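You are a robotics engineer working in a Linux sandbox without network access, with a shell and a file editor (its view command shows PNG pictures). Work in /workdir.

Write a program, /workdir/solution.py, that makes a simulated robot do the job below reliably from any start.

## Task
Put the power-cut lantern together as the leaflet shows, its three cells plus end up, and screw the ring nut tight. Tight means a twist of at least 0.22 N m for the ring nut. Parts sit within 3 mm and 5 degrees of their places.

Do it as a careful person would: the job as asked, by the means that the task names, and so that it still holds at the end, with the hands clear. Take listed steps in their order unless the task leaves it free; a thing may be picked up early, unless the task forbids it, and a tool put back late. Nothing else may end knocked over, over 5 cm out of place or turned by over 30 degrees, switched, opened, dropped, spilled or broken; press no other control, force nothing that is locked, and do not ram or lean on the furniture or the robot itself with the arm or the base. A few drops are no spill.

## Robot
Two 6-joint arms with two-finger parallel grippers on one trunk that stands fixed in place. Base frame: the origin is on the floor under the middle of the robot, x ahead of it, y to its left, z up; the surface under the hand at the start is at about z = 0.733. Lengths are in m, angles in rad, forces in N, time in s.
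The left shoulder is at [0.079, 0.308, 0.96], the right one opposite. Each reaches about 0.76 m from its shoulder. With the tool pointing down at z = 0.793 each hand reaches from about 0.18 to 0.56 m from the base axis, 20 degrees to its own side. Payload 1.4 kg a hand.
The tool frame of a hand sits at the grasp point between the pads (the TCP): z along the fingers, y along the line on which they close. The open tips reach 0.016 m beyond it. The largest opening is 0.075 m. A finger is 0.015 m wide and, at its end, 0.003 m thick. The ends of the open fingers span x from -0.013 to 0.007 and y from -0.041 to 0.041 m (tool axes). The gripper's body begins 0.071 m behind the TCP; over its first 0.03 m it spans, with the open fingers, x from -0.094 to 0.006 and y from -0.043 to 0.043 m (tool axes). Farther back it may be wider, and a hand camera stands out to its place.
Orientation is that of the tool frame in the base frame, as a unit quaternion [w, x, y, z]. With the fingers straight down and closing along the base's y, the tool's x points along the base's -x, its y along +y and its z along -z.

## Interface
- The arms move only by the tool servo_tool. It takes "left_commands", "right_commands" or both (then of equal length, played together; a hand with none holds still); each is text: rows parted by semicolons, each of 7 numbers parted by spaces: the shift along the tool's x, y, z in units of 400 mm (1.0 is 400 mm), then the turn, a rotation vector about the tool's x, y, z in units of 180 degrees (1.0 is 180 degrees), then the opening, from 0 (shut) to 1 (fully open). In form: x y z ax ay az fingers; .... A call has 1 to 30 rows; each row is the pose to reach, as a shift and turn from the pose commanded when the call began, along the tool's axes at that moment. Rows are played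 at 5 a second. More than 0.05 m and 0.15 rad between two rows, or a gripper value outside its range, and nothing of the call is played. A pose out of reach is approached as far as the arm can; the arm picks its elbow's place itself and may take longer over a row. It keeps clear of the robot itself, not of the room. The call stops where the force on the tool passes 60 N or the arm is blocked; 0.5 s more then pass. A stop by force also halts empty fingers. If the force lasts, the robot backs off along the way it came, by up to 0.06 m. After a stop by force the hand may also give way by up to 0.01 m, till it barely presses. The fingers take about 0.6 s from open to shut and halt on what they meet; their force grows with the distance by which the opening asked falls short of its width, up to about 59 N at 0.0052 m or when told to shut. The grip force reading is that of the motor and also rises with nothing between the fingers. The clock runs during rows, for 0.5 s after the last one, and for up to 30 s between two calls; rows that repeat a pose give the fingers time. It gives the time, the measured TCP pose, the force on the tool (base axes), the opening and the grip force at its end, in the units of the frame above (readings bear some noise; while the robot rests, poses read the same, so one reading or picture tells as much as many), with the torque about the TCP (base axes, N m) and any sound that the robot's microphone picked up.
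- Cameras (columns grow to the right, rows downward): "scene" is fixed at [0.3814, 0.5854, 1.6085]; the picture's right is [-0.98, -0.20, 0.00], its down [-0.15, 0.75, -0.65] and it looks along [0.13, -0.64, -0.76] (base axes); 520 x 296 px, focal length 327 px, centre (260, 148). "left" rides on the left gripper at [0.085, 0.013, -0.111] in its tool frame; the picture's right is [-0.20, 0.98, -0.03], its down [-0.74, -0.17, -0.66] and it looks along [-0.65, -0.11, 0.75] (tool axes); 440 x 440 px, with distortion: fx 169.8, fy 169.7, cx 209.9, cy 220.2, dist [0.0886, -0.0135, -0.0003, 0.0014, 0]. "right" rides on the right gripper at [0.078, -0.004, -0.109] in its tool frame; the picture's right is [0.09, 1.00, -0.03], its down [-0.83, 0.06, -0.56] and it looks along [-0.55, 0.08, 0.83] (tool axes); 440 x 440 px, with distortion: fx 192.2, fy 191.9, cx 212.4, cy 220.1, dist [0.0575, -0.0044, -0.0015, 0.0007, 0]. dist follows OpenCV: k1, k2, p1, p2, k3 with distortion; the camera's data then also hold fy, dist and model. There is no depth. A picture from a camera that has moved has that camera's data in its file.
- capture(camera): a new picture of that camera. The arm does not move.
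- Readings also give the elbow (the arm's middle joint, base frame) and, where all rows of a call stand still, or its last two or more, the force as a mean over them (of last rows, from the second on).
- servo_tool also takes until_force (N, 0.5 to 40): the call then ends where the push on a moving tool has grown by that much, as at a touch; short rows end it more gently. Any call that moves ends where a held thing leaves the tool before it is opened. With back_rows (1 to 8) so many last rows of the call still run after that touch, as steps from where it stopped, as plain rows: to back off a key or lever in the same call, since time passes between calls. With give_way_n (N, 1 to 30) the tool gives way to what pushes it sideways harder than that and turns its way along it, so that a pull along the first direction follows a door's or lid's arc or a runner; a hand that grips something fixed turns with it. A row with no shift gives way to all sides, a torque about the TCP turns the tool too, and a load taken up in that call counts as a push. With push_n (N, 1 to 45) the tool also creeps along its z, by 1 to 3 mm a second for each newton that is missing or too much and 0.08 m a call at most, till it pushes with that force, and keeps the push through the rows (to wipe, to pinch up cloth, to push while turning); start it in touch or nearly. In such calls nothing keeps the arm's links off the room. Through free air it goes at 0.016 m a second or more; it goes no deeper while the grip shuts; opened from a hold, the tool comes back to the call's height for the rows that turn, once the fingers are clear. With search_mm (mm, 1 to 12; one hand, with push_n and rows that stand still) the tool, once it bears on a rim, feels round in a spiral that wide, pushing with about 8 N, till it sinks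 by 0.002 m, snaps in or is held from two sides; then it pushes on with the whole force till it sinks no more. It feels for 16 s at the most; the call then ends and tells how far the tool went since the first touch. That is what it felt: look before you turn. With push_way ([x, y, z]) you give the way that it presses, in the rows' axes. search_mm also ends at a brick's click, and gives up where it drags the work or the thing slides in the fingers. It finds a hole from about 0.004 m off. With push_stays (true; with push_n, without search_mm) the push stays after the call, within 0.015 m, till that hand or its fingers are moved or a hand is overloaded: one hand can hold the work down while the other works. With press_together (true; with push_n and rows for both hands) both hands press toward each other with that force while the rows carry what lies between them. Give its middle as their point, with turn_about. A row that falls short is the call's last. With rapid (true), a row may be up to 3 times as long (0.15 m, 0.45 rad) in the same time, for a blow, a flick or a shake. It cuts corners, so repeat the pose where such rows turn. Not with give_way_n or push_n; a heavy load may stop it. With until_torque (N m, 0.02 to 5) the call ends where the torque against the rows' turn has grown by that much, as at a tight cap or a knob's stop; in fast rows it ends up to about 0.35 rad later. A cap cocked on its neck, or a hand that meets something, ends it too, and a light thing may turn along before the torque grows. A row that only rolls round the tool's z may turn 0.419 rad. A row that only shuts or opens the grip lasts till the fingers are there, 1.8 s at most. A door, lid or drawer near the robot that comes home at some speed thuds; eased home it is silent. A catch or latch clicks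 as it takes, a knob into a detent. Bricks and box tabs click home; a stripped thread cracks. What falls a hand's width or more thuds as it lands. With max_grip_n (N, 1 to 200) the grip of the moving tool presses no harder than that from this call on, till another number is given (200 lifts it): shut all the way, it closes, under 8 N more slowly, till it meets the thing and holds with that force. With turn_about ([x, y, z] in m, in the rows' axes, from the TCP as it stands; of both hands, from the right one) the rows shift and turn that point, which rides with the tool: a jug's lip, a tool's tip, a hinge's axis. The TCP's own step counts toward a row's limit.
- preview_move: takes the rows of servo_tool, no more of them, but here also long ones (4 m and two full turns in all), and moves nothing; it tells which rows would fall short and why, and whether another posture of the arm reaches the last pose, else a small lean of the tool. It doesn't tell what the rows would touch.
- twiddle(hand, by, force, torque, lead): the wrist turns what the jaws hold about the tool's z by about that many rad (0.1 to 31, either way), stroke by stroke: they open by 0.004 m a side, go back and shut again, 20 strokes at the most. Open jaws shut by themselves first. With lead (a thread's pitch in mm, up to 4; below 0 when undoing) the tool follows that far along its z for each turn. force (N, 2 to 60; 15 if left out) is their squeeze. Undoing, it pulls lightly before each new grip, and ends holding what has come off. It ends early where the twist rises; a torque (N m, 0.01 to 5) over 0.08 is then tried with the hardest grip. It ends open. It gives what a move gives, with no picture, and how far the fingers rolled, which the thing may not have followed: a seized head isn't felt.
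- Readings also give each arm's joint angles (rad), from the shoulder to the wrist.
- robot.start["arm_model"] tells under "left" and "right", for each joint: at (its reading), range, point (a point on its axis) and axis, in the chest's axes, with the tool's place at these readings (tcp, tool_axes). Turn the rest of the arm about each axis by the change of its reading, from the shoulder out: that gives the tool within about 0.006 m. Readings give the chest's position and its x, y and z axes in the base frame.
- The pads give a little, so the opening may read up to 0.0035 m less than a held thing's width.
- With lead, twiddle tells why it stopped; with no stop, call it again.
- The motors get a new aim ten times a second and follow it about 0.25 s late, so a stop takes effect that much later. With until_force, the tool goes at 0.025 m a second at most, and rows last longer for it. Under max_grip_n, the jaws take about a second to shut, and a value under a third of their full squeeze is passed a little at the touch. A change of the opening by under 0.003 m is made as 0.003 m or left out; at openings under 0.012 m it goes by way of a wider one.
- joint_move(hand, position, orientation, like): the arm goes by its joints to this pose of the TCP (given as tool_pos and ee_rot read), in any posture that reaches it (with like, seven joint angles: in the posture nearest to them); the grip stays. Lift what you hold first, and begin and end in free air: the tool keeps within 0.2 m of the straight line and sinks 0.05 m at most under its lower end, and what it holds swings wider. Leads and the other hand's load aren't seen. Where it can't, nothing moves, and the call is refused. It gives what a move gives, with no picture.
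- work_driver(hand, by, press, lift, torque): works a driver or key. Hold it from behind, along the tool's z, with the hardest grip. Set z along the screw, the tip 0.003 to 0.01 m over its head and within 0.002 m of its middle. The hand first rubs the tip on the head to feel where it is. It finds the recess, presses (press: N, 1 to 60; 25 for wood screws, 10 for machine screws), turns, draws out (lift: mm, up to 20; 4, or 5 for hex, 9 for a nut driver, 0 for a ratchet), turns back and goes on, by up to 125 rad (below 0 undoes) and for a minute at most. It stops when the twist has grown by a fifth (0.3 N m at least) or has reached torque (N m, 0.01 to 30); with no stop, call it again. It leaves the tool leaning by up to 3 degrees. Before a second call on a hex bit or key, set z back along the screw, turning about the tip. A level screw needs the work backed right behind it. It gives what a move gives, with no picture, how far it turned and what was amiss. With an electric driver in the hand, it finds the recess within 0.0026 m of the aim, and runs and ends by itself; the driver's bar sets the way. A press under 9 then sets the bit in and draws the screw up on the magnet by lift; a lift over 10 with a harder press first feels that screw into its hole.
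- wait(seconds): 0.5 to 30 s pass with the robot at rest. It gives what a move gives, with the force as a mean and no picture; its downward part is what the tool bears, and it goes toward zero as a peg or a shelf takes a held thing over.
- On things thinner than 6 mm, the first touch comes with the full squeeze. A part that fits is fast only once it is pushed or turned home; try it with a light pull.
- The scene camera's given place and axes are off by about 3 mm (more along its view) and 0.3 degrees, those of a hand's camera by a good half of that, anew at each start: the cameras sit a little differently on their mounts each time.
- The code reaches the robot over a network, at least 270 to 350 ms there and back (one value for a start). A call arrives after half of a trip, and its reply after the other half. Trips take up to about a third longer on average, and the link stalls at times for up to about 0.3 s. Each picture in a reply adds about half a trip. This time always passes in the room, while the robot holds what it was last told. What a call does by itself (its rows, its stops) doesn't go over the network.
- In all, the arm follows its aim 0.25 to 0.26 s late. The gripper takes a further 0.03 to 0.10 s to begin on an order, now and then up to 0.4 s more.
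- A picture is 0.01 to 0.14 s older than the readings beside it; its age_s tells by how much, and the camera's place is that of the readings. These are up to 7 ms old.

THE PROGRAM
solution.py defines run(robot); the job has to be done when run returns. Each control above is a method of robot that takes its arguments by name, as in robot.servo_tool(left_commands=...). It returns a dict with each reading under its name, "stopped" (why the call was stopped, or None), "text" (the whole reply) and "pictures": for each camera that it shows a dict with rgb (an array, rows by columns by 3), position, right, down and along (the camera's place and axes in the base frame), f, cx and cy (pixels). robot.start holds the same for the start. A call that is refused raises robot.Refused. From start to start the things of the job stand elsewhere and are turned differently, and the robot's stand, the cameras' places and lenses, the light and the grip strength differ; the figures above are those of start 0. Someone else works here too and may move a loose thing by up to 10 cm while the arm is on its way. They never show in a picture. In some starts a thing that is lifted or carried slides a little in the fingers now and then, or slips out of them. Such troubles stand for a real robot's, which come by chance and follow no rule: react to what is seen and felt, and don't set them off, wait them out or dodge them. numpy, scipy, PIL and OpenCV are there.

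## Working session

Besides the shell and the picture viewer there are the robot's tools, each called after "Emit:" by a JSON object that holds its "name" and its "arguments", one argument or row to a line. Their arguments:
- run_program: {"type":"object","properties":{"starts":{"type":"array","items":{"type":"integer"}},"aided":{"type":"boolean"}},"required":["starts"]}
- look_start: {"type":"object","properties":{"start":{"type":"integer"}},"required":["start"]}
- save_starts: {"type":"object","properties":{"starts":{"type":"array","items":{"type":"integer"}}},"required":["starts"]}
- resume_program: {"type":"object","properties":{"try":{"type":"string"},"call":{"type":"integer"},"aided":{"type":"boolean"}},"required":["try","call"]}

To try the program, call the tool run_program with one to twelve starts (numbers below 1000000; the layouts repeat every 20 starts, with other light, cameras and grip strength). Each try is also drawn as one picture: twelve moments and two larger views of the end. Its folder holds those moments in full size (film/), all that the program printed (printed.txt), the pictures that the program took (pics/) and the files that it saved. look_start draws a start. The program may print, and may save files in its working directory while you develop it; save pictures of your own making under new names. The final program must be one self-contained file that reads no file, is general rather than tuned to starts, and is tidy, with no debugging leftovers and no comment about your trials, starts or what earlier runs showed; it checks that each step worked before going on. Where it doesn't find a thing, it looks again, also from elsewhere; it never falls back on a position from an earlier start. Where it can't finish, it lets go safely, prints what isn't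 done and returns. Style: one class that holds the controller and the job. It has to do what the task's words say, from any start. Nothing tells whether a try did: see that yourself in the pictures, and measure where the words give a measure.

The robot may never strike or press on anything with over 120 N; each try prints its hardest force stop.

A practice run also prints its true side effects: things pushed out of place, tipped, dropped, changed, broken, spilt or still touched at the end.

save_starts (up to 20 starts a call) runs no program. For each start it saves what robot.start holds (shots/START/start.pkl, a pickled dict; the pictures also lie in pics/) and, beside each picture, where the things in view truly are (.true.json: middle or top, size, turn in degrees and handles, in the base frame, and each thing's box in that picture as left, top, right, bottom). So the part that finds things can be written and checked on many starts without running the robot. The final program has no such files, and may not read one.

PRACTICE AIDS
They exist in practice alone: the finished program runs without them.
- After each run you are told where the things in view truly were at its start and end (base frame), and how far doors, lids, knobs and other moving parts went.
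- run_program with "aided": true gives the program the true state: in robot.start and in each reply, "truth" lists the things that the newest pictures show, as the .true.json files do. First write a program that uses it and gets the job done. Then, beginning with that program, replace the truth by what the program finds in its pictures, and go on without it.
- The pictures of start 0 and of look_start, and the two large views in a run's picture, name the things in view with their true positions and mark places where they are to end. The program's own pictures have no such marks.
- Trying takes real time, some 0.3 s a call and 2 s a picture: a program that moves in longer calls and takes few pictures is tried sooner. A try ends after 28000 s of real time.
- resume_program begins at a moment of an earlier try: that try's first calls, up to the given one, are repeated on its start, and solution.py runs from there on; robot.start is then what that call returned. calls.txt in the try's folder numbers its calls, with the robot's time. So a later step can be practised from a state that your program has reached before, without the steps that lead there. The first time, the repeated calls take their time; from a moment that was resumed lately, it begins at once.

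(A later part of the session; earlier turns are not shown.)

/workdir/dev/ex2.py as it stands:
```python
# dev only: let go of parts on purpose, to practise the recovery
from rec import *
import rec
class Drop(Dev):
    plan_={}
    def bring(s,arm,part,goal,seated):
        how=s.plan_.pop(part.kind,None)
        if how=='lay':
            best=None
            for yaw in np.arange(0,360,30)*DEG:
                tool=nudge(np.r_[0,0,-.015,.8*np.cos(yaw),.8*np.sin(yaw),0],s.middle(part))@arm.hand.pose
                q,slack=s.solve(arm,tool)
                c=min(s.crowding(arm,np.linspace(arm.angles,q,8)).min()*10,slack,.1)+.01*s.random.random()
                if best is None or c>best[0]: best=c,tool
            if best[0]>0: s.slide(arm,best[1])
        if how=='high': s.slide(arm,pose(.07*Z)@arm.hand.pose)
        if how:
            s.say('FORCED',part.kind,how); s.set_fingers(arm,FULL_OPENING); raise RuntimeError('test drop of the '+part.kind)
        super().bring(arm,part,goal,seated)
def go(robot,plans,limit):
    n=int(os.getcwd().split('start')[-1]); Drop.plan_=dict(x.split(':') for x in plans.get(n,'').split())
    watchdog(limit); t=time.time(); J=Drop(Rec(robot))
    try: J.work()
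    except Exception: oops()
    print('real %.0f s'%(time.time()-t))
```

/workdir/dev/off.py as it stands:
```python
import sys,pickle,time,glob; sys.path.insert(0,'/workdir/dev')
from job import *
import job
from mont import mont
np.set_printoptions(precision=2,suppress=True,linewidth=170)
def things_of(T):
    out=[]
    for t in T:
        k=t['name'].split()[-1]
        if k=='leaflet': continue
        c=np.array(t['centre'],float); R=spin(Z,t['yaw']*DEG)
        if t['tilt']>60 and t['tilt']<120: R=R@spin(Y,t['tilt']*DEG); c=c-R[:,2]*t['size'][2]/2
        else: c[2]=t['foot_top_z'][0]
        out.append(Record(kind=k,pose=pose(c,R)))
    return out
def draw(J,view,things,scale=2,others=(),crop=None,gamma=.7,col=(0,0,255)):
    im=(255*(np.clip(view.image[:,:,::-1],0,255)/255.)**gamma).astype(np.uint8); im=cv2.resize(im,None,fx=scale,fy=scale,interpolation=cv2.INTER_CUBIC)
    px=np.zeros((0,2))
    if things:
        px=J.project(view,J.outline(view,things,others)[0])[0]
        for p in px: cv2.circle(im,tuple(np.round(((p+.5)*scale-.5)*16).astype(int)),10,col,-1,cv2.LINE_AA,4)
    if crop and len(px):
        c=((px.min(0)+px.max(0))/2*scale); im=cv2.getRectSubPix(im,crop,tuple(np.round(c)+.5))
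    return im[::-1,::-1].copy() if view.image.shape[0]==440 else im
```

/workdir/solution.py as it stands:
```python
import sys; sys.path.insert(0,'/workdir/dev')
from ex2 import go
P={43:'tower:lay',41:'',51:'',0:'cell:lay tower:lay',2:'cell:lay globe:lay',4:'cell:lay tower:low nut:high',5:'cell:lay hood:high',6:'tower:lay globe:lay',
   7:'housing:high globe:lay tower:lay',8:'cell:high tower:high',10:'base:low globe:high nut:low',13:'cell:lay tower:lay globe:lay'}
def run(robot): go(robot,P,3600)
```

Emit:
{"name": "run_program", "arguments": {
  "starts": [43,41,51,0,2,4,5,6,7,8,10,13],
  "aided": true
}}

```text
start 43: the program ran to its end; ended at 1355 s after 479 calls; force stops 0; side effects: none; picture: runs/032_start43/film.png
truly, at the start (base frame, m): lantern base middle [0.65, -0.084, 0.812], turned 132.0 degrees; dry cell middle [0.445, -0.18, 0.751], turned 128.0 degrees; dry cell middle [0.354, -0.009, 0.751], turned 35.0 degrees; dry cell middle [0.617, -0.337, 0.751], turned 33.0 degrees; battery housing middle [0.472, 0.02, 0.759], turned -78.0 degrees; light tower middle [0.69, -0.183, 0.745], turned -34.0 degrees; lantern globe middle [0.482, 0.129, 0.754], turned -153.0 degrees; lantern hood middle [0.688, -0.434, 0.734], turned 12.0 degrees; ring nut middle [0.538, -0.146, 0.734], turned -31.0 degrees
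truly, at the end (base frame, m): lantern base middle [0.356, 0.103, 0.812], turned -139.0 degrees; battery housing middle [0.356, 0.104, 0.775], turned -56.0 degrees; light tower middle [0.356, 0.104, 0.839], turned 66.0 degrees; lantern globe middle [0.355, 0.104, 0.836], turned -166.0 degrees; lantern hood middle [0.356, 0.104, 0.878], turned 80.0 degrees; ring nut middle [0.356, 0.103, 0.911], turned 69.0 degrees
A step went wrong: stopped in row 9 (right hand): the held thing left the tool; the commanded pose is now the measured one.
A step went wrong: stopped in row 8 (right hand): the held thing left the tool; the commanded pose is now the measured one.
A step went wrong: test drop of the tower.
A step went wrong: a pose is beyond the right arm's reach.
A step went wrong: a pose is beyond the right arm's reach.
A step went wrong: a pose is beyond the right arm's reach.
A step went wrong: the tower isn't where it was.
The lantern is put together and its nut is tight.
real 2573 s

start 41: the program ran to its end; ended at 1225 s after 439 calls; force stops 0; side effects: none; picture: runs/032_start41/film.png
truly, at the start (base frame, m): lantern base middle [0.718, 0.124, 0.828], turned -55.0 degrees; dry cell middle [0.487, 0.083, 0.766], turned -30.0 degrees; dry cell middle [0.44, 0.31, 0.766], turned 4.0 degrees; dry cell middle [0.396, 0.474, 0.766], turned 84.0 degrees; battery housing middle [0.526, 0.467, 0.775], turned -80.0 degrees; light tower middle [0.551, 0.029, 0.761], turned 170.0 degrees; lantern globe middle [0.495, -0.079, 0.77], turned -13.0 degrees; lantern hood middle [0.743, -0.143, 0.75], turned -5.0 degrees; ring nut middle [0.478, 0.011, 0.75], turned -21.0 degrees
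truly, at the end (base frame, m): lantern base middle [0.465, 0.183, 0.828], turned -55.0 degrees; battery housing middle [0.465, 0.183, 0.791], turned -124.0 degrees; light tower middle [0.465, 0.183, 0.855], turned 139.0 degrees; lantern globe middle [0.465, 0.183, 0.852], turned 8.0 degrees; lantern hood middle [0.465, 0.183, 0.894], turned 28.0 degrees; ring nut middle [0.465, 0.183, 0.927], turned 65.0 degrees
The lantern is put together and its nut is tight.
real 2070 s

start 51: the program ran to its end; ended at 1134 s after 397 calls; force stops 0; side effects: none; picture: runs/032_start51/film.png
truly, at the start (base frame, m): lantern base middle [0.605, -0.058, 0.826], turned 105.0 degrees; dry cell middle [0.579, -0.196, 0.764], turned -95.0 degrees; dry cell middle [0.483, -0.045, 0.764], turned -162.0 degrees; dry cell middle [0.482, 0.076, 0.764], turned 31.0 degrees; battery housing middle [0.537, 0.246, 0.773], turned -99.0 degrees; light tower middle [0.551, 0.073, 0.759], turned -148.0 degrees; lantern globe middle [0.419, -0.071, 0.768], turned -133.0 degrees; lantern hood middle [0.754, -0.159, 0.748], turned 18.0 degrees; ring nut middle [0.46, -0.225, 0.748], turned 50.0 degrees
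truly, at the end (base frame, m): lantern base middle [0.405, 0.2, 0.826], turned 101.0 degrees; battery housing middle [0.406, 0.2, 0.789], turned -136.0 degrees; light tower middle [0.405, 0.2, 0.853], turned -179.0 degrees; lantern globe middle [0.406, 0.2, 0.85], turned -116.0 degrees; lantern hood middle [0.405, 0.2, 0.892], turned 33.0 degrees; ring nut middle [0.405, 0.2, 0.924], turned -155.0 degrees
A step went wrong: the globe isn't where it was.
The lantern is put together and its nut is tight.
real 2043 s

start 0: the program ran to its end; ended at 1325 s after 467 calls; force stops 0; side effects: none; picture: runs/032_start0/film.png
truly, at the start (base frame, m): lantern base middle [0.545, -0.124, 0.825], turned 152.0 degrees; dry cell middle [0.451, -0.133, 0.764], turned 83.0 degrees; dry cell middle [0.476, -0.409, 0.764], turned 24.0 degrees; dry cell middle [0.499, 0.269, 0.764], turned 141.0 degrees; battery housing middle [0.612, 0.074, 0.772], turned -55.0 degrees; light tower middle [0.389, 0.17, 0.758], turned 128.0 degrees; lantern globe middle [0.396, -0.155, 0.767], turned -84.0 degrees; lantern hood middle [0.587, -0.309, 0.747], turned -175.0 degrees; ring nut middle [0.419, 0.072, 0.747], turned -102.0 degrees
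truly, at the end (base frame, m): lantern base middle [0.426, -0.257, 0.825], turned 167.0 degrees; battery housing middle [0.426, -0.257, 0.788], turned -131.0 degrees; light tower middle [0.426, -0.257, 0.852], turned 37.0 degrees; lantern globe middle [0.426, -0.257, 0.849], turned -41.0 degrees; lantern hood middle [0.426, -0.257, 0.891], turned 144.0 degrees; ring nut middle [0.426, -0.257, 0.924], turned 47.0 degrees
A step went wrong: test drop of the cell.
A step went wrong: test drop of the tower.
A step went wrong: the tower sticks.
The lantern is put together and its nut is tight.
real 2360 s

start 2: the program ran to its end; ended at 1373 s after 448 calls; force stops 0; side effects: none; picture: runs/032_start2/film.png
truly, at the start (base frame, m): lantern base middle [0.543, -0.037, 0.822], turned 20.0 degrees; dry cell middle [0.447, 0.119, 0.76], turned -84.0 degrees; dry cell middle [0.292, -0.274, 0.76], turned -2.0 degrees; dry cell middle [0.459, -0.387, 0.76], turned -174.0 degrees; battery housing middle [0.587, 0.159, 0.769], turned 169.0 degrees; light tower middle [0.46, 0.271, 0.755], turned 115.0 degrees; lantern globe middle [0.372, 0.113, 0.764], turned 37.0 degrees; lantern hood middle [0.529, -0.192, 0.744], turned -55.0 degrees; ring nut middle [0.343, -0.07, 0.744], turned -148.0 degrees; leaflet middle [0.774, -0.219, 0.863], turned -107.0 degrees
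truly, at the end (base frame, m): lantern base middle [0.39, -0.205, 0.822], turned 30.0 degrees; battery housing middle [0.391, -0.205, 0.785], turned 109.0 degrees; light tower middle [0.391, -0.206, 0.849], turned 78.0 degrees; lantern globe middle [0.391, -0.206, 0.846], turned -17.0 degrees; lantern hood middle [0.39, -0.206, 0.888], turned -95.0 degrees; ring nut middle [0.39, -0.205, 0.921], turned 80.0 degrees
A step went wrong: the base isn't where it was.
A step went wrong: test drop of the cell.
A step went wrong: test drop of the globe.
The lantern is put together and its nut is tight.
real 2525 s

start 4: the program ran to its end; ended at 1399 s after 489 calls; force stops 0; side effects: none; picture: runs/032_start4/film.png
truly, at the start (base frame, m): lantern base middle [0.568, -0.028, 0.82], turned -97.0 degrees; dry cell middle [0.469, 0.011, 0.758], turned -123.0 degrees; dry cell middle [0.441, -0.112, 0.758], turned 158.0 degrees; dry cell middle [0.381, -0.28, 0.758], turned -84.0 degrees; battery housing middle [0.489, 0.131, 0.767], turned -171.0 degrees; light tower middle [0.425, -0.048, 0.753], turned 147.0 degrees; lantern globe middle [0.325, 0.247, 0.762], turned 16.0 degrees; lantern hood middle [0.611, -0.311, 0.742], turned 89.0 degrees; ring nut middle [0.594, -0.202, 0.742], turned 34.0 degrees
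truly, at the end (base frame, m): lantern base middle [0.378, -0.191, 0.82], turned -168.0 degrees; battery housing middle [0.377, -0.192, 0.783], turned 127.0 degrees; light tower middle [0.378, -0.192, 0.847], turned 130.0 degrees; lantern globe middle [0.378, -0.192, 0.844], turned -57.0 degrees; lantern hood middle [0.377, -0.191, 0.886], turned 115.0 degrees; ring nut middle [0.378, -0.191, 0.918], turned 148.0 degrees
A step went wrong: test drop of the cell.
A step went wrong: test drop of the tower.
A step went wrong: test drop of the nut.
A step went wrong: the nut isn't where it was.
The lantern is put together and its nut is tight.
real 2486 s

start 5: the program ran to its end; ended at 1049 s after 392 calls; force stops 0; side effects: none; picture: runs/032_start5/film.png
truly, at the start (base frame, m): lantern base middle [0.327, -0.376, 0.813], turned -27.0 degrees; dry cell middle [0.459, -0.128, 0.752], turned 70.0 degrees; dry cell middle [0.431, -0.447, 0.752], turned -105.0 degrees; dry cell middle [0.49, 0.211, 0.752], turned 70.0 degrees; battery housing middle [0.539, 0.068, 0.76], turned 4.0 degrees; light tower middle [0.384, 0.072, 0.746], turned 167.0 degrees; lantern globe middle [0.417, -0.248, 0.755], turned 6.0 degrees; lantern hood middle [0.519, -0.22, 0.735], turned -177.0 degrees; ring nut middle [0.469, -0.373, 0.735], turned -176.0 degrees
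truly, at the end (base frame, m): lantern base middle [0.366, -0.127, 0.813], turned 37.0 degrees; battery housing middle [0.367, -0.127, 0.776], turned -49.0 degrees; light tower middle [0.366, -0.127, 0.84], turned 146.0 degrees; lantern globe middle [0.367, -0.127, 0.837], turned 14.0 degrees; lantern hood middle [0.366, -0.127, 0.879], turned -177.0 degrees; ring nut middle [0.366, -0.127, 0.912], turned -128.0 degrees
A step went wrong: test drop of the cell.
A step went wrong: test drop of the hood.
The lantern is put together and its nut is tight.
real 1706 s

start 6: the program ran to its end; ended at 1188 s after 410 calls; force stops 0; side effects: none; picture: runs/032_start6/film.png
truly, at the start (base frame, m): lantern base middle [0.478, -0.182, 0.82], turned -27.0 degrees; dry cell middle [0.507, -0.013, 0.758], turned -37.0 degrees; dry cell middle [0.472, 0.193, 0.758], turned 164.0 degrees; dry cell middle [0.39, -0.362, 0.758], turned -17.0 degrees; battery housing middle [0.656, -0.02, 0.767], turned 86.0 degrees; light tower middle [0.359, -0.456, 0.753], turned -11.0 degrees; lantern globe middle [0.613, 0.162, 0.762], turned -91.0 degrees; lantern hood middle [0.494, -0.409, 0.742], turned 78.0 degrees; ring nut middle [0.445, -0.077, 0.742], turned 19.0 degrees
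truly, at the end (base frame, m): lantern base middle [0.482, -0.186, 0.82], turned -33.0 degrees; battery housing middle [0.482, -0.187, 0.783], turned 90.0 degrees; light tower middle [0.482, -0.187, 0.847], turned 141.0 degrees; lantern globe middle [0.482, -0.188, 0.844], turned -137.0 degrees; lantern hood middle [0.482, -0.187, 0.885], turned 106.0 degrees; ring nut middle [0.482, -0.186, 0.918], turned -157.0 degrees
A step went wrong: the tower isn't where it was.
A step went wrong: test drop of the tower.
A step went wrong: test drop of the globe.
The lantern is put together and its nut is tight.
real 2217 s

start 7: the program crashed; ended at 2038 s after 475 calls; force stops 0; side effects: none; picture: runs/032_start7/film.png
truly, at the start (base frame, m): lantern base middle [0.518, 0.05, 0.822], turned 50.0 degrees; dry cell middle [0.429, -0.118, 0.761], turned 168.0 degrees; dry cell middle [0.355, 0.259, 0.761], turned -62.0 degrees; dry cell middle [0.492, -0.128, 0.761], turned 96.0 degrees; battery housing middle [0.545, 0.335, 0.769], turned -171.0 degrees; light tower middle [0.572, 0.189, 0.755], turned 142.0 degrees; lantern globe middle [0.555, -0.205, 0.764], turned 72.0 degrees; lantern hood middle [0.676, -0.147, 0.744], turned -11.0 degrees; ring nut middle [0.681, 0.073, 0.744], turned -7.0 degrees
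truly, at the end (base frame, m): lantern base middle [0.42, 0.115, 0.822], turned 84.0 degrees; battery housing middle [0.421, 0.115, 0.785], turned 170.0 degrees; light tower middle [0.671, 0.205, 0.741], turned 10.0 degrees; lantern globe middle [0.555, -0.205, 0.764], turned 72.0 degrees; lantern hood middle [0.676, -0.147, 0.744], turned -11.0 degrees; ring nut middle [0.681, 0.073, 0.744], turned -7.0 degrees
A step went wrong: test drop of the housing.
A step went wrong: stopped in row 8 (left hand): the held thing left the tool; the commanded pose is now the measured one.
A step went wrong: test drop of the tower.
WATCHDOG

start 8: the program ran to its end; ended at 1561 s after 550 calls; force stops 0; side effects: none; picture: runs/032_start8/film.png
truly, at the start (base frame, m): lantern base middle [0.486, -0.035, 0.818], turned -53.0 degrees; dry cell middle [0.642, 0.105, 0.757], turned -63.0 degrees; dry cell middle [0.44, 0.203, 0.757], turned -156.0 degrees; dry cell middle [0.52, 0.184, 0.757], turned 4.0 degrees; battery housing middle [0.468, 0.29, 0.765], turned -106.0 degrees; light tower middle [0.512, -0.167, 0.751], turned -20.0 degrees; lantern globe middle [0.704, 0.047, 0.76], turned -95.0 degrees; lantern hood middle [0.694, -0.097, 0.74], turned 29.0 degrees; ring nut middle [0.464, -0.185, 0.74], turned -11.0 degrees
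truly, at the end (base frame, m): lantern base middle [0.464, 0.073, 0.818], turned -52.0 degrees; battery housing middle [0.464, 0.073, 0.781], turned 170.0 degrees; light tower middle [0.464, 0.073, 0.845], turned 7.0 degrees; lantern globe middle [0.463, 0.074, 0.842], turned -112.0 degrees; lantern hood middle [0.464, 0.073, 0.884], turned 56.0 degrees; ring nut middle [0.464, 0.073, 0.917], turned -170.0 degrees
A step went wrong: stopped in row 8 (left hand): the held thing left the tool; the commanded pose is now the measured one.
A step went wrong: test drop of the cell.
A step went wrong: stopped in row 8 (left hand): the held thing left the tool; the commanded pose is now the measured one.
A step went wrong: test drop of the tower.
A step went wrong: stopped in row 9 (left hand): the held thing left the tool; the commanded pose is now the measured one.
A step went wrong: stopped in row 13 (left hand): the held thing left the tool; the commanded pose is now the measured one.
The lantern is put together and its nut is tight.
real 2734 s

start 10: the simulator could not run this start; take another

start 13: the program ran to its end; ended at 1892 s after 646 calls; force stops 0; side effects: none; picture: runs/032_start13/film.png
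truly, at the start (base frame, m): lantern base middle [0.559, -0.124, 0.823], turned -3.0 degrees; dry cell middle [0.537, 0.14, 0.762], turned 41.0 degrees; dry cell middle [0.514, -0.239, 0.762], turned 3.0 degrees; dry cell middle [0.412, -0.244, 0.762], turned -180.0 degrees; battery housing middle [0.636, 0.082, 0.77], turned -121.0 degrees; light tower middle [0.47, 0.012, 0.756], turned 38.0 degrees; lantern globe middle [0.46, 0.131, 0.765], turned -69.0 degrees; lantern hood middle [0.415, -0.102, 0.745], turned 64.0 degrees; ring nut middle [0.565, -0.301, 0.745], turned -74.0 degrees
truly, at the end (base frame, m): lantern base middle [0.451, -0.33, 0.823], turned -83.0 degrees; battery housing middle [0.452, -0.33, 0.786], turned -163.0 degrees; light tower middle [0.451, -0.33, 0.85], turned 5.0 degrees; lantern globe middle [0.452, -0.33, 0.847], turned -161.0 degrees; lantern hood middle [0.451, -0.33, 0.889], turned 3.0 degrees; ring nut middle [0.451, -0.33, 0.922], turned 65.0 degrees
A step went wrong: test drop of the cell.
A step went wrong: the cell isn't where it was.
A step went wrong: stopped in row 8 (right hand): the held thing left the tool; the commanded pose is now the measured one.
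A step went wrong: stopped in row 11 (right hand): the held thing left the tool; the commanded pose is now the measured one.
A step went wrong: test drop of the tower.
A step went wrong: test drop of the globe.
A step went wrong: the nut doesn't go in.
A step went wrong: the nut doesn't go in.
A step went wrong: the nut doesn't go in.
The lantern is put together and its nut is tight.
real 3106 s
```

```bash
cd /workdir; cp old/solution_031.py solution.py; for s in 7 43 8 13; do echo == $s; grep -E "PICK|PUT|INSERT|MISHAP|SURVEY|DRAG|FORCED|search" runs/032_start$s/log.txt | awk '/PICK/{p=1} p' | sed -e 's/stopped in row/row/; s/the commanded pose is now the measured one//; s/advance > //; s/ > follow > play//; s/\([0-9]\.[0-9][0-9]\)[0-9]*/\1/g; s/  */ /g' | cut -c1-130; done
```

```text
== 7
#19 t73 PICK base left angle 35 [0.52 0.05 0.74]
#28 t125 PUT base left [0.42 0.12 0.72] [0. 0. 1.]
#37 t143 PICK cell left angle 5 [0.35 0.26 0.76 ]
#45 t163 INSERT cell left
#60 t196 PICK cell right angle 50 [ 0.49 -0.12 0.76]
#69 t224 INSERT cell right
#84 t258 PICK cell right angle 50 [ 0.43 -0.11 0.76]
#93 t281 INSERT cell right
#113 t328 PICK housing left angle 55 [0.54 0.33 0.76]
#122 t354 INSERT housing left
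#123 t359 FORCED housing high
#124 t360 MISHAP test drop of the housing insert > bring
#127 t368 SURVEY [] ['housing']
#136 t385 search housing False 0.41 [0.55 0.33 0.76] [0. 0. 1.]
#136 t385 search housing True 0.27 [0.54 0.32 0.78] [0.44 0.89 0. ]
#136 t385 PICK housing left angle 55 [0.55 0.33 0.76]
#146 t425 MISHAP row 8 (left hand): the held thing left the tool; pick > hoist
#148 t428 SURVEY [] ['housing']
#157 t448 search housing False 0.39 [0.56 0.33 0.76] [0. 0. 1.]
#157 t448 search housing True 0.25 [0.55 0.31 0.78] [0.41 0.90 0. ]
#161 t475 search housing False 0.41 [0.56 0.33 0.76] [0. 0. 1.]
#161 t475 search housing True 0.22 [0.55 0.31 0.78] [0.40 0.91 0. ]
#161 t475 PICK housing left angle 50 [0.56 0.33 0.76]
#171 t520 INSERT housing left
#199 t587 PICK tower left angle 40 [0.57 0.19 0.75]
#208 t611 INSERT tower left
#209 t616 FORCED tower lay
#210 t618 MISHAP test drop of the tower insert > bring
#213 t626 SURVEY [] ['tower']
#222 t645 search tower False 0.20 [ 0.84 -0.11 0.75] [0. 0. 1.]
#222 t645 search tower True 0.27 [0.67 0.20 0.74] [-0.03 0.99 0. ]
#226 t686 search tower False 0.18 [ 0.84 -0.11 0.75] [0. 0. 1.]
#226 t686 search tower True 0.31 [0.67 0.21 0.74] [ 0.21 -0.97 0. ]
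#226 t686 DRAG tower
#234 t743 SURVEY [] ['tower']
#243 t761 search tower False 0.20 [0.79 0.28 0.75] [0. 0. 1.]
#243 t761 search tower True 0.34 [0.67 0.20 0.74] [ 0.22 -0.97 0. ]
#247 t803 search tower False 0.19 [0.79 0.28 0.75] [0. 0. 1.]
#247 t803 search tower True 0.34 [0.67 0.20 0.74] [ 0.21 -0.97 0. ]
#247 t803 DRAG tower
#255 t859 SURVEY [] ['tower']
#264 t877 search tower False 0.20 [0.79 0.28 0.75] [0. 0. 1.]
#264 t877 search tower True 0.35 [0.67 0.20 0.74] [ 0.22 -0.97 0. ]
#268 t919 search tower False 0.19 [0.78 0.28 0.75] [0. 0. 1.]
#268 t919 search tower True 0.35 [0.67 0.20 0.74] [ 0.23 -0.97 0. ]
#268 t919 DRAG tower
#276 t975 SURVEY [] ['tower']
#285 t993 search tower False 0.20 [0.79 0.28 0.75] [0. 0. 1.]
#285 t993 search tower True 0.35 [0.67 0.20 0.74] [ 0.20 -0.97 0. ]
#289 t1035 search tower False 0.19 [0.79 0.28 0.75] [0. 0. 1.]
#289 t1035 search tower True 0.36 [0.67 0.20 0.74] [ 0.20 -0.97 0. ]
#289 t1035 DRAG tower
#297 t1090 SURVEY [] ['tower']
#306 t1108 search tower False 0.19 [0.79 0.28 0.75] [0. 0. 1.]
#306 t1108 search tower True 0.36 [0.67 0.20 0.74] [ 0.16 -0.98 0. ]
#310 t1150 search tower False 0.18 [0.79 0.28 0.75] [0. 0. 1.]
#310 t1150 search tower True 0.36 [0.67 0.20 0.74] [ 0.20 -0.97 0. ]
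#310 t1150 DRAG tower
#318 t1207 SURVEY [] ['tower']
#327 t1224 search tower False 0.20 [0.79 0.28 0.75] [0. 0. 1.]
#327 t1224 search tower True 0.34 [0.67 0.21 0.74 ] [ 0.19 -0.98 0. ]
#331 t1266 search tower False 0.18 [0.79 0.28 0.75] [0. 0. 1.]
#331 t1266 search tower True 0.36 [0.67 0.20 0.74 ] [ 0.18 -0.98 0. ]
#331 t1266 DRAG tower
#339 t1322 SURVEY [] ['tower']
#348 t1340 search tower False 0.20 [0.79 0.28 0.75] [0. 0. 1.]
#348 t1340 search tower True 0.37 [0.67 0.20 0.74 ] [ 0.18 -0.98 0. ]
#352 t1382 search tower False 0.19 [0.79 0.28 0.75] [0. 0. 1.]
#352 t1382 search tower True 0.38 [0.67 0.20 0.74 ] [ 0.20 -0.97 0. ]
#352 t1382 DRAG tower
#360 t1438 SURVEY [] ['tower']
#369 t1456 search tower False 0.20 [0.79 0.28 0.75] [0. 0. 1.]
#369 t1456 search tower True 0.36 [0.67 0.21 0.74] [ 0.19 -0.98 0. ]
#373 t1498 search tower False 0.19 [0.47 0.08 0.75] [0. 0. 1.]
#373 t1498 search tower True 0.37 [0.67 0.20 0.74] [ 0.22 -0.97 0. ]
#373 t1498 DRAG tower
#381 t1555 SURVEY [] ['tower']
#390 t1573 search tower False 0.20 [0.79 0.28 0.75] [0. 0. 1.]
#390 t1573 search tower True 0.36 [0.67 0.20 0.74] [ 0.19 -0.98 0. ]
#394 t1614 search tower False 0.18 [0.79 0.28 0.75] [0. 0. 1.]
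#394 t1614 search tower True 0.37 [0.67 0.20 0.74] [ 0.22 -0.97 0. ]
#394 t1614 DRAG tower
#403 t1672 SURVEY [] ['tower']
#412 t1690 search tower False 0.20 [0.79 0.28 0.75] [0. 0. 1.]
#412 t1690 search tower True 0.37 [0.67 0.20 0.74] [ 0.23 -0.97 0. ]
#416 t1732 search tower False 0.19 [0.79 0.28 0.75] [0. 0. 1.]
#416 t1732 search tower True 0.37 [0.67 0.20 0.74] [ 0.22 -0.97 0. ]
#416 t1732 DRAG tower
#424 t1788 SURVEY [] ['tower']
#433 t1806 search tower False 0.20 [0.79 0.28 0.75] [0. 0. 1.]
#433 t1806 search tower True 0.37 [0.67 0.21 0.74] [ 0.20 -0.97 0. ]
#437 t1848 search tower False 0.18 [0.79 0.28 0.75] [0. 0. 1.]
#437 t1848 search tower True 0.37 [0.67 0.20 0.74] [ 0.21 -0.97 0. ]
#437 t1848 DRAG tower
#445 t1904 SURVEY [] ['tower']
#454 t1922 search tower False 0.20 [0.79 0.28 0.75] [0. 0. 1.]
#454 t1922 search tower True 0.37 [0.67 0.20 0.74] [ 0.21 -0.97 0. ]
#458 t1963 search tower False 0.19 [0.79 0.28 0.75] [0. 0. 1.]
#458 t1963 search tower True 0.38 [0.67 0.20 0.74] [ 0.21 -0.97 0. ]
#458 t1963 DRAG tower
#466 t2020 SURVEY [] ['tower']
#475 t2038 search tower False 0.19 [0.79 0.28 0.75] [0. 0. 1.]
== 43
#19 t70 PICK base right angle 50 [ 0.65 -0.09 0.74]
#29 t110 PUT base right [0.36 0.1 0.72] [0. 0. 1.]
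#41 t135 PICK cell left angle 50 [ 0.44 -0.19 0.75]
#51 t167 INSERT cell left
#67 t207 PICK cell right angle 50 [ 0.61 -0.34 0.75]
#76 t232 INSERT cell right
#95 t275 PICK cell right angle 50 [ 0.35 -0.01 0.75]
#105 t298 MISHAP row 9 (right hand): the held thing left the tool; pick > hoist
#107 t300 SURVEY [] ['cell']
#116 t319 search cell False 0.48 [ 0.35 -0.01 0.75 ] [0. 0. 1.]
#116 t319 search cell True 0.15 [ 0.35 -0.01 0.73] [ 0.39 -0.91 0. ]
#116 t319 PICK cell right angle 50 [ 0.35 -0.01 0.75 ]
#125 t347 INSERT cell right
#140 t376 PICK housing right angle 55 [0.47 0.01 0.75]
#149 t398 INSERT housing right
#152 t404 MISHAP row 8 (right hand): the held thing left the tool; insert > bring > bring > travel
#154 t406 SURVEY [] ['housing']
#163 t426 search housing False 0.44 [0.49 0.00 0.75] [0. 0. 1.]
#163 t426 search housing True 0.17 [0.48 0.02 0.77] [0.47 0.87 0. ]
#163 t426 PICK housing right angle 55 [0.49 0.00 0.75]
#172 t463 INSERT housing right
#193 t510 PICK tower right angle 45 [ 0.68 -0.19 0.74]
#204 t536 INSERT tower right
#205 t541 FORCED tower lay
#206 t542 MISHAP test drop of the tower insert > bring
#209 t551 SURVEY [] ['tower']
#218 t570 search tower False 0.33 [ 0.69 -0.21 0.74] [0. 0. 1.]
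#218 t570 search tower True 0.26 [ 0.69 -0.19 0.73] [ 0.13 -0.99 0. ]
#222 t611 search tower False 0.36 [ 0.69 -0.21 0.74] [0. 0. 1.]
#222 t611 search tower True 0.25 [ 0.69 -0.19 0.73] [ 0.13 -0.99 0. ]
#222 t611 PICK tower right angle 45 [ 0.69 -0.21 0.74]
#227 t654 MISHAP a pose is beyond the right arm's reach pick > settle > slide
#229 t657 PICK tower right angle 45 [ 0.69 -0.21 0.74]
#233 t663 MISHAP a pose is beyond the right arm's reach pick > settle > slide
#235 t667 PICK tower right angle 45 [ 0.69 -0.21 0.74]
#239 t673 MISHAP a pose is beyond the right arm's reach pick > settle > slide
#241 t676 PICK tower right angle 45 [ 0.69 -0.20 0.74]
#245 t682 MISHAP the tower isn't where it was pick > check
#248 t689 SURVEY [('tower', 2)] []
#257 t709 search tower False 0.35 [ 0.69 -0.21 0.74] [0. 0. 1.]
#257 t709 search tower True 0.22 [ 0.70 -0.22 0.73] [ 0.75 -0.65 0. ]
#259 t744 search tower False 0.38 [ 0.69 -0.21 0.74] [0. 0. 1.]
#259 t744 search tower True 0.20 [ 0.70 -0.23 0.73] [ 0.72 -0.68 0. ]
#259 t744 PICK tower right angle 50 [ 0.69 -0.21 0.74]
#271 t800 INSERT tower right
#287 t834 PICK globe left angle 20 [0.48 0.12 0.75]
#296 t860 INSERT globe left
#313 t897 PICK hood right angle 45 [ 0.68 -0.44 0.73]
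#323 t923 INSERT hood right
#338 t957 PICK nut right angle 110 [ 0.53 -0.14 0.73 ]
#348 t983 PUT nut right [0.26 0.17 0.73] [0. 1. 0.]
#358 t1008 PICK nut left angle 50 [0.24 0.17 0.73]
#372 t1046 INSERT nut left
== 8
#21 t76 PICK base right angle 40 [ 0.48 -0.02 0.74]
#32 t117 PUT base right [0.46 0.08 0.72] [0. 0. 1.]
#41 t133 PICK cell left angle 45 [0.43 0.20 0.75]
#54 t165 MISHAP row 8 (left hand): the held thing left the tool; pick > hoist
#56 t168 SURVEY [] ['cell']
#65 t186 search cell False 0.41 [0.43 0.20 0.75] [0. 0. 1.]
#65 t186 search cell True 0.11 [0.61 0.09 0.74] [0.68 0.72 0. ]
#65 t186 PICK cell left angle 50 [0.51 0.19 0.75]
#74 t213 INSERT cell left
#75 t217 FORCED cell high
#76 t219 MISHAP test drop of the cell insert > bring
#79 t227 SURVEY [] ['cell']
#88 t245 search cell False 0.37 [0.51 0.19 0.75] [0. 0. 1.]
#88 t245 search cell True 0.11 [0.61 0.11 0.74] [-0.95 0.28 0. ]
#92 t260 search cell False 0.43 [0.51 0.19 0.75] [0. 0. 1.]
#92 t260 search cell True 0.16 [0.50 0.20 0.74] [ 0.44 -0.89 0. ]
#92 t260 PICK cell left angle 50 [0.43 0.20 0.75]
#102 t291 INSERT cell left
#118 t332 PICK cell left angle 50 [0.51 0.19 0.75]
#128 t362 INSERT cell left
#149 t409 PICK cell left angle 50 [0.63 0.11 0.75]
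#158 t433 INSERT cell left
#175 t477 PICK housing left angle 55 [0.46 0.29 0.76]
#187 t509 MISHAP row 8 (left hand): the held thing left the tool; pick > hoist
#189 t512 SURVEY [] ['housing']
#198 t530 search housing False 0.47 [0.45 0.30 0.76] [0. 0. 1.]
#198 t530 search housing True 0.17 [0.44 0.31 0.78] [ 0.57 -0.82 0. ]
#198 t530 PICK housing left angle 55 [0.45 0.30 0.76]
#207 t570 INSERT housing left
#237 t639 PICK tower right angle 40 [ 0.50 -0.15 0.75]
#247 t663 INSERT tower right
#248 t667 FORCED tower high
#249 t669 MISHAP test drop of the tower insert > bring
#252 t677 SURVEY [] ['tower']
#261 t694 search tower False 0.35 [ 0.50 -0.15 0.75] [0. 0. 1.]
#261 t694 search tower True 0.21 [ 0.82 -0.16 0.73] [-0.25 0.96 0. ]
#265 t735 search tower False 0.38 [ 0.50 -0.15 0.75] [0. 0. 1.]
#265 t735 search tower True 0.26 [0.38 0.09 0.73] [ 0.99 -0.03 0. ]
#265 t735 PICK tower right angle 40 [ 0.50 -0.15 0.75]
#277 t792 INSERT tower right
#296 t832 PICK globe left angle 60 [0.70 0.05 0.76]
#307 t863 MISHAP row 9 (left hand): the held thing left the tool; pick > hoist
#309 t866 SURVEY [] ['globe']
#318 t884 search globe False 0.40 [0.68 0.04 0.76] [0. 0. 1.]
#318 t884 search globe True 0.25 [ 0.39 -0.13 0.75] [-0.14 0.98 0. ]
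#318 t884 PICK globe left angle 55 [0.68 0.04 0.76]
#329 t940 MISHAP row 13 (left hand): the held thing left the tool; pick > hoist
#331 t942 SURVEY [] ['globe']
#341 t964 search globe False 0.38 [0.69 0.05 0.76] [0. 0. 1.]
#341 t964 search globe True 0.26 [0.51 0.01 0.75] [-0.60 -0.79 0. ]
#345 t1004 search globe False 0.40 [0.69 0.05 0.76] [0. 0. 1.]
#345 t1004 search globe True 0.27 [ 0.84 -0.16 0.75] [ 0.74 -0.67 0. ]
#345 t1004 PICK globe left angle 60 [0.69 0.05 0.76]
#355 t1060 INSERT globe left
#371 t1094 PICK hood right angle 50 [ 0.69 -0.08 0.73]
#380 t1118 INSERT hood right
#403 t1179 PICK nut right angle 85 [ 0.45 -0.17 0.74]
#414 t1206 INSERT nut right
== 13
#20 t80 PICK base right angle 40 [ 0.56 -0.12 0.74 ]
#29 t114 PUT base right [ 0.46 -0.34 0.72] [0. 0. 1.]
#38 t134 PICK cell right angle 5 [ 0.41 -0.24 0.75]
#47 t159 INSERT cell right
#48 t164 FORCED cell lay
#49 t165 MISHAP test drop of the cell insert > bring
#52 t174 SURVEY [] ['cell']
#61 t191 search cell False 0.22 [0.22 0.39 0.75] [0. 0. 1.]
#61 t191 search cell True 0.37 [ 0.41 -0.25 0.74] [-0.92 0.36 0. ]
#65 t207 search cell False 0.11 [ 0.42 -0.27 0.75] [0. 0. 1.]
#65 t207 search cell True 0.37 [ 0.41 -0.25 0.74] [-0.93 0.34 0. ]
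#65 t207 PICK cell right angle 15 [ 0.51 -0.23 0.75]
#74 t239 INSERT cell right
#90 t275 PICK cell right angle 50 [0.53 0.14 0.75]
#103 t310 INSERT cell right
#120 t355 PICK cell right angle 55 [ 0.41 -0.25 0.74]
#125 t376 MISHAP the cell isn't where it was pick > check
#127 t380 SURVEY [('hood', 1), ('nut', 1), ('base', 1), ('cell', 2)] []
#136 t397 search cell False 0.15 [ 0.50 -0.25 0.76] [0. 0. 1.]
#136 t397 search cell True 0.39 [ 0.48 -0.25 0.74] [-0.99 0.12 0. ]
#136 t397 search nut False 0.26 [ 0.56 -0.29 0.73] [0. 0. 1.]
#136 t397 search nut True 0.36 [ 0.56 -0.29 0.74] [ 0.17 -0.98 0. ]
#140 t426 search cell False 0.16 [ 0.50 -0.25 0.76] [0. 0. 1.]
#140 t426 search cell True 0.39 [ 0.48 -0.25 0.74] [-0.99 0.12 0. ]
#140 t426 search nut False 0.26 [ 0.56 -0.29 0.73] [0. 0. 1.]
#140 t426 search nut True 0.35 [ 0.56 -0.29 0.74] [ 0.21 -0.97 0. ]
#140 t426 PICK cell right angle 55 [ 0.48 -0.25 0.74]
#150 t476 INSERT cell right
#153 t482 MISHAP row 8 (right hand): the held thing left the tool; insert > bring > bring > travel
#155 t484 SURVEY [] ['cell']
#164 t504 search cell False 0.18 [0.25 0.35 0.75] [0. 0. 1.]
#164 t504 search cell True 0.34 [ 0.46 -0.25 0.74] [-0.98 0.15 0. ]
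#166 t518 search cell False 0.16 [0.25 0.35 0.75] [0. 0. 1.]
#166 t518 search cell True 0.34 [ 0.46 -0.25 0.74] [-0.98 0.15 0. ]
#166 t518 PICK cell right angle 45 [ 0.46 -0.25 0.74]
#178 t556 INSERT cell right
#195 t599 PICK housing right angle 55 [0.63 0.08 0.76]
#208 t633 MISHAP row 11 (right hand): the held thing left the tool; pick > hoist
#210 t636 SURVEY [] ['housing']
#220 t658 search housing False 0.45 [0.63 0.07 0.76] [0. 0. 1.]
#220 t658 search housing True 0.23 [0.62 0.07 0.78] [ 0.80 -0.58 0. ]
#220 t658 PICK housing right angle 55 [0.63 0.07 0.76]
#231 t703 INSERT housing right
#254 t760 PICK tower right angle 30 [0.46 0.01 0.75]
#265 t791 INSERT tower right
#266 t796 FORCED tower lay
#267 t798 MISHAP test drop of the tower insert > bring
#270 t806 SURVEY [] ['tower']
#279 t825 search tower False 0.21 [ 0.35 -0.09 0.75] [0. 0. 1.]
#279 t825 search tower True 0.32 [0.39 0.05 0.74 ] [ 0.29 -0.95 0. ]
#283 t866 search tower False 0.19 [0.39 0.06 0.75] [0. 0. 1.]
#283 t866 search tower True 0.35 [0.40 0.05 0.74 ] [-0.30 0.95 0. ]
#283 t866 PICK tower left angle 85 [0.40 0.05 0.74 ]
#294 t922 PUT tower left [ 0.46 -0.00 0.74 ] [-0.86 -0.5 0. ]
#303 t942 PICK tower right angle 55 [ 0.44 -0.02 0.74]
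#314 t972 INSERT tower right
#331 t1013 PICK globe right angle 40 [0.45 0.13 0.76]
#343 t1045 INSERT globe right
#344 t1050 FORCED globe lay
#345 t1052 MISHAP test drop of the globe insert > bring
#348 t1060 SURVEY [] ['globe']
#357 t1080 search globe False 0.46 [0.45 0.17 0.76] [0. 0. 1.]
#357 t1080 search globe True 0.26 [ 0.33 -0.25 0.75] [0.17 0.98 0. ]
#357 t1080 PICK globe right angle 40 [0.45 0.17 0.76]
#369 t1137 INSERT globe right
#387 t1180 PICK hood right angle 30 [ 0.41 -0.10 0.74]
#398 t1210 INSERT hood right
#414 t1247 PICK nut right angle 85 [ 0.55 -0.29 0.74]
#424 t1276 INSERT nut right
#457 t1366 MISHAP the nut doesn't go in insert > thread
#460 t1372 INSERT nut right
#495 t1466 MISHAP the nut doesn't go in insert > thread
#498 t1472 INSERT nut right
#529 t1556 MISHAP the nut doesn't go in insert > thread
#532 t1562 INSERT nut right
```

```bash
cd /workdir; cat dev/lg.sh; f() { awk -v a=$2 -v b=$3 '{n=substr($1,2)+0} n>=a&&n<=b' runs/$1/log.txt | sed -e 's/ lift [-0-9.]* w/ w/; s/ Mz [-0-9.]*//; s/  */ /g' | cut -c1-150; }; f 032_start13 420 450; echo; f 032_start13 532 560
```

```text
#!/bin/bash
# lg.sh run from to [width]
awk -v a=$2 -v b=$3 '{n=substr($1,2)+0; if(n>=a&&n<=b){$2="";print}}' /workdir/runs/$1/log.txt | sed -E 's/ +/ /g; s/ lift/ L/; s/ Mz \S+//; s/miss/m/; s/ tilt/ t/' | cut -c1-${4:-170}
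#420 t1267 look right fix -4.6 0.8 1.2 [ ba68 nu*49 ] CATCH table 
#421 t1270 r slide settle miss -0.8 -0.5 -0.5 w 50.2 Fz 1 
#422 t1272 grip 26.5
#423 t1276 r hoist pick miss 1.2 -0.3 -0.9 w 26.5 Fz 2 
#424 t1276 look right fix -4.9 0.7 0.4 [ ba67 nu*46 ] CATCH table 
#424 t1276 INSERT nut right
#426 t1286 r travel bring miss -0.5 -0.9 -0.2 w 26.5 Fz 3 rel 11.7 9.8 42.3 tilt -0.0 -0.0
#427 t1286 look right fix 3.9 0.4 -0.8 rel 22.2 2.1 44.8 tilt 0.2 -0.9 true 16 11 41 [ ba*73 nu*62 ] CATCH table CATCH nut -9 -6 3/-3 3 -0
#428 t1295 l travel watch miss -0.4 -0.6 -3.3 w 52.9 Fz -1 rel 22.0 2.0 45.1 tilt 0.1 -0.9
#429 t1295 look left fix 1.1 0.2 -0.6 rel 21.0 2.8 44.1 tilt 0.2 -1.0 true 16 11 41 [ ba*64 ] 
#430 t1298 r slide lower miss 1.0 1.0 1.6 w 26.5 Fz 2 rel 0.8 1.2 18.3 tilt -0.2 -0.3
#431 t1298 look left fix 0.2 -0.1 -0.1 rel -3.0 1.7 15.3 tilt -0.3 -0.2 true -4 8 14 [ ba*65 ] 
#432 t1298 look right fix 5.0 -0.5 2.1 rel 0.1 2.7 16.8 tilt -0.6 -1.0 true -4 8 14 [ ba71 nu*62 ] CATCH table 
#433 t1302 r slide settle miss 0.2 1.2 0.3 w 26.5 Fz 3 rel 0.1 1.3 13.4 tilt -0.2 -0.1
#434 t1304 r slide settle miss 0.2 -0.2 -1.7 w 26.5 Fz 1 rel 0.1 -0.2 11.4 tilt 0.1 -0.0
#435 t1310 r feel thread miss 2.7 -1.1 15.5 w 26.5 Fz 6 rel 2.9 -1.0 9.9 tilt -3.8 -1.0
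#436 t1313 r slide lower miss 0.7 1.1 -0.3 w 26.5 Fz -4 rel 0.4 1.2 16.4 tilt -0.0 0.0
#437 t1313 look left fix 0.0 0.1 -0.1 rel -0.1 1.1 13.0 tilt -0.1 0.0 true -4 7 11 [ ba*63 ] 
#438 t1313 look right fix -0.0 0.6 1.4 rel -0.0 2.0 14.2 tilt 0.1 -0.8 true -4 7 11 [ ba68 nu*60 ] CATCH table 
#439 t1316 r slide settle miss -0.0 0.8 1.2 w 26.5 Fz 3 rel -0.1 0.8 14.3 tilt 0.0 -0.1
#440 t1322 r feel thread miss 2.5 -0.4 14.2 w 26.5 Fz 5 rel 2.7 -0.3 8.8 tilt -3.6 -0.9
#441 t1325 r slide lower miss -1.0 -0.9 -1.7 w 26.5 Fz -4 rel -1.2 -0.9 15.2 tilt 0.1 -0.1
#442 t1325 look left fix 0.0 -0.0 -0.1 rel -2.6 -0.5 13.0 tilt 0.1 -0.1 true -4 4 11 [ ba*62 ] 
#443 t1325 look right fix 1.8 -0.5 1.2 rel -0.7 -0.6 14.1 tilt 0.1 -0.7 true -4 4 11 [ ba66 nu*63 ] 
#444 t1333 r feel thread miss 1.9 0.5 13.7 w 26.5 Fz 6 rel 2.0 0.6 8.3 tilt -3.2 -1.0
#445 t1335 r slide lower miss -3.3 -1.1 -3.3 w 26.5 Fz -2 rel -3.6 -1.0 13.6 tilt 0.5 -0.0
#446 t1335 look left fix 0.1 -0.0 -0.1 rel -6.6 -0.3 11.0 tilt 0.5 0.0 true -6 4 10 [ ba*64 ] 
#447 t1335 look right fix 5.1 -0.8 1.7 rel -3.4 -0.3 12.4 tilt 0.6 -0.5 true -6 4 10 [ ba65 nu*62 ] CATCH table 
#448 t1339 r slide settle miss 1.1 0.7 -0.3 w 26.5 Fz 2 rel 1.0 0.7 12.9 tilt -0.1 0.1
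#449 t1346 r feel thread miss 3.6 1.5 13.7 w 26.5 Fz 7 rel 4.0 1.7 8.1 tilt -4.0 -1.6
#450 t1348 r slide lower miss 0.9 0.6 -1.1 w 26.5 Fz -3 rel 0.6 0.6 15.7 tilt 0.1 -0.1

#532 t1562 r hoist recover miss 1.6 0.9 -1.9 w 26.2 Fz 2 
#532 t1562 STEP
#532 t1562 INSERT nut right
#533 t1569 l travel park miss -0.5 -0.3 -0.2 w 75.1 Fz 2 rel 2.7 1.9 34.4 tilt -5.4 -1.9
#534 t1572 r travel bring miss 1.0 1.7 -0.9 w 26.2 Fz -2 rel 0.5 1.7 35.4 tilt 0.5 0.3
#535 t1572 look right fix 1.1 0.5 -0.9 rel 1.8 1.9 34.8 tilt 0.2 0.2 true -1 6 31 [ ba*67 nu*76 ] CATCH table 
#537 t1581 l travel watch miss -1.2 -0.1 -2.3 w 75.1 Fz -0 rel 1.9 2.0 34.7 tilt 0.3 0.2
#538 t1581 look left fix 0.7 -0.7 0.2 rel 1.8 1.9 34.7 tilt 0.2 0.3 true -1 6 31 [ ba*66 ] 
#539 t1585 r slide lower miss 0.5 0.8 0.8 w 26.2 Fz 1 rel 0.4 0.7 17.5 tilt -0.5 -0.2
#540 t1585 look left fix 0.2 0.0 0.1 rel -1.9 0.4 17.2 tilt -0.5 -0.1 true -2 5 15 [ ba*65 ] 
#541 t1585 look right fix 4.7 1.2 0.9 rel 0.8 1.5 18.0 tilt -0.7 -0.2 true -2 5 15 [ ba66 nu*74 ] CATCH table 
#542 t1588 r slide settle miss 0.3 -0.3 0.7 w 26.2 Fz 3 rel 0.3 -0.3 13.7 tilt -0.5 -0.3
#543 t1594 r feel thread miss 2.9 -1.8 7.2 w 26.2 Fz 5 rel 2.8 -1.8 1.4 tilt -1.3 -0.6
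#544 t1596 r slide lower miss 2.3 -0.9 7.2 w 26.2 Fz 6 rel 2.6 -0.9 1.3 tilt -1.9 -0.4
#546 t1601 r slide release miss -0.0 0.2 -0.5 w 38.3 Fz -3 rel 0.0 -0.0 0.0 tilt -0.0 -0.0
#547 t1601 look left fix 0.1 -0.0 0.1 rel 0.1 -0.0 0.0 tilt 0.0 0.1 true -0 -0 1 [ ba*63 ] 
#548 t1601 look right fix 4.3 -3.1 -1.7 rel 0.4 0.0 0.1 tilt 0.1 0.3 true -0 -0 1 [ ba70 ] CATCH table 
#548 t1601 TRACE nut 0.4924227128388817
#548 t1601 SEATED nut rel 0.4 0.0 0.1 tilt 0.1 0.3
#548 t1601 STEP
#548 t1601 SCREW right 0.0 110.0 -115.0 [ 0.4586 -0.3357 0.7296]
#550 t1610 l travel park miss -1.5 -2.4 1.2 w 75.1 Fz 2 
#552 t1619 r travel screw miss 0.4 0.6 -0.5 w 50.2 Fz 2 
#553 t1619 look right fix 4.8 1.7 -0.2 base 458 -337 731 y-59 t0 nut 458 -337 907 y114 t0 [ ba*76 ] CATCH table 
#554 t1623 r slide screw miss -0.3 -1.0 0.1 w 50.2 Fz -2 
#555 t1629 r circle screw miss 2.3 2.0 -1.4 w 50.2 Fz 1 
#556 t1629 look right fix 4.0 3.1 -1.0 base 458 -337 731 y-59 t0 nut 458 -337 907 y114 t0 [ ba*81 ] CATCH table 
#557 t1632 r slide settle miss 0.4 -0.6 1.2 w 50.2 Fz 1 
#558 t1634 grip 27.0
#559 t1637 r circle wind miss 1.8 -2.4 -1.5 w 27.0 Fz 1 
#560 t1640 r circle wind miss 1.8 -2.6 -1.1 w 27.0 Fz 2 
```

```bash
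cd /workdir/dev; S=3 python3 lk.py 032_start13 424 427 431 432 535 540 541 548; grep -c "CATCH table" ../runs/032_*/log.txt ../runs/030_*/log.txt | sed 's/.*runs.//; s/.log.txt//' | tr '\n' ' '; grep "CATCH table" ../runs/032_start13/log.txt | awk '{printf "%s %s(%s,%s,%s) ",$1,substr($4,1,1),$6,$7,$8}'
```

```text
032_start0:13 032_start10:5 032_start13:57 032_start2:14 032_start4:27 032_start41:15 032_start43:15 032_start5:10 032_start51:5 032_start6:8 032_start7:9 032_start8:38 030_start14:24 030_start20:19 030_start22:11 030_start23:9 030_start25:12 030_start28:21 030_start29:8 030_start3:18 030_start30:21 030_start31:18 030_start34:6 030_start35:17 #5 l(-0.4,2.5,-1.0) #7 r(-0.8,5.1,-8.0) #11 r(4.1,-5.1,2.1) #15 r(2.6,-0.2,1.6) #31 r(2.6,2.9,-1.5) #38 r(-0.8,-2.5,-0.5) #41 r(4.9,-0.9,1.2) #65 r(2.1,0.7,0.2) #68 r(-3.6,-0.6,0.8) #70 r(-1.3,2.2,0.1) #96 r(-4.4,1.7,-0.0) #106 r(4.5,-1.0,-2.1) #144 r(4.4,-0.1,-0.9) #162 l(2.4,-0.6,1.5) #170 r(3.1,-0.3,-3.3) #172 r(1.3,1.7,1.5) #181 r(2.7,2.8,2.2) #187 r(-1.7,-2.3,0.0) #195 r(-0.1,-3.6,-1.1) #198 r(-9.7,3.5,-1.4) #200 r(-7.8,2.3,-0.8) #223 r(-7.9,4.3,-0.7) #225 r(-9.0,-0.3,-0.8) #234 r(3.8,-1.5,3.6) #242 r(-1.5,-1.8,-1.5) #249 r(-0.7,-3.0,-1.3) #259 r(3.0,-0.8,2.5) #306 r(3.5,-1.1,0.5) #334 r(3.6,2.7,2.0) #391 r(2.3,-1.4,2.3) #400 r(0.9,2.2,-1.6) #418 r(-16.7,2.2,-0.3) #420 r(-4.6,0.8,1.2) #424 r(-4.9,0.7,0.4) #427 r(3.9,0.4,-0.8) #432 r(5.0,-0.5,2.1) #438 r(-0.0,0.6,1.4) #447 r(5.1,-0.8,1.7) #456 r(1.1,0.0,2.2) #463 r(0.6,1.1,-1.8) #468 r(3.6,0.4,0.5) #485 r(2.7,0.2,0.1) #490 r(3.7,-0.1,0.2) #494 r(4.6,0.6,0.1) #502 r(1.5,0.6,-1.1) #507 r(0.8,-0.6,2.9) #535 r(1.1,0.5,-0.9) #541 r(4.7,1.2,0.9) #548 r(4.3,-3.1,-1.7) #553 r(4.8,1.7,-0.2) #556 r(4.0,3.1,-1.0) #569 r(3.6,3.3,-0.8) #582 r(4.3,2.1,-0.9) #595 r(4.7,2.5,-1.5) #608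 r(6.0,1.8,-1.4) #621 r(5.8,1.1,-1.2) #634 r(5.5,0.9,-1.3) 
```

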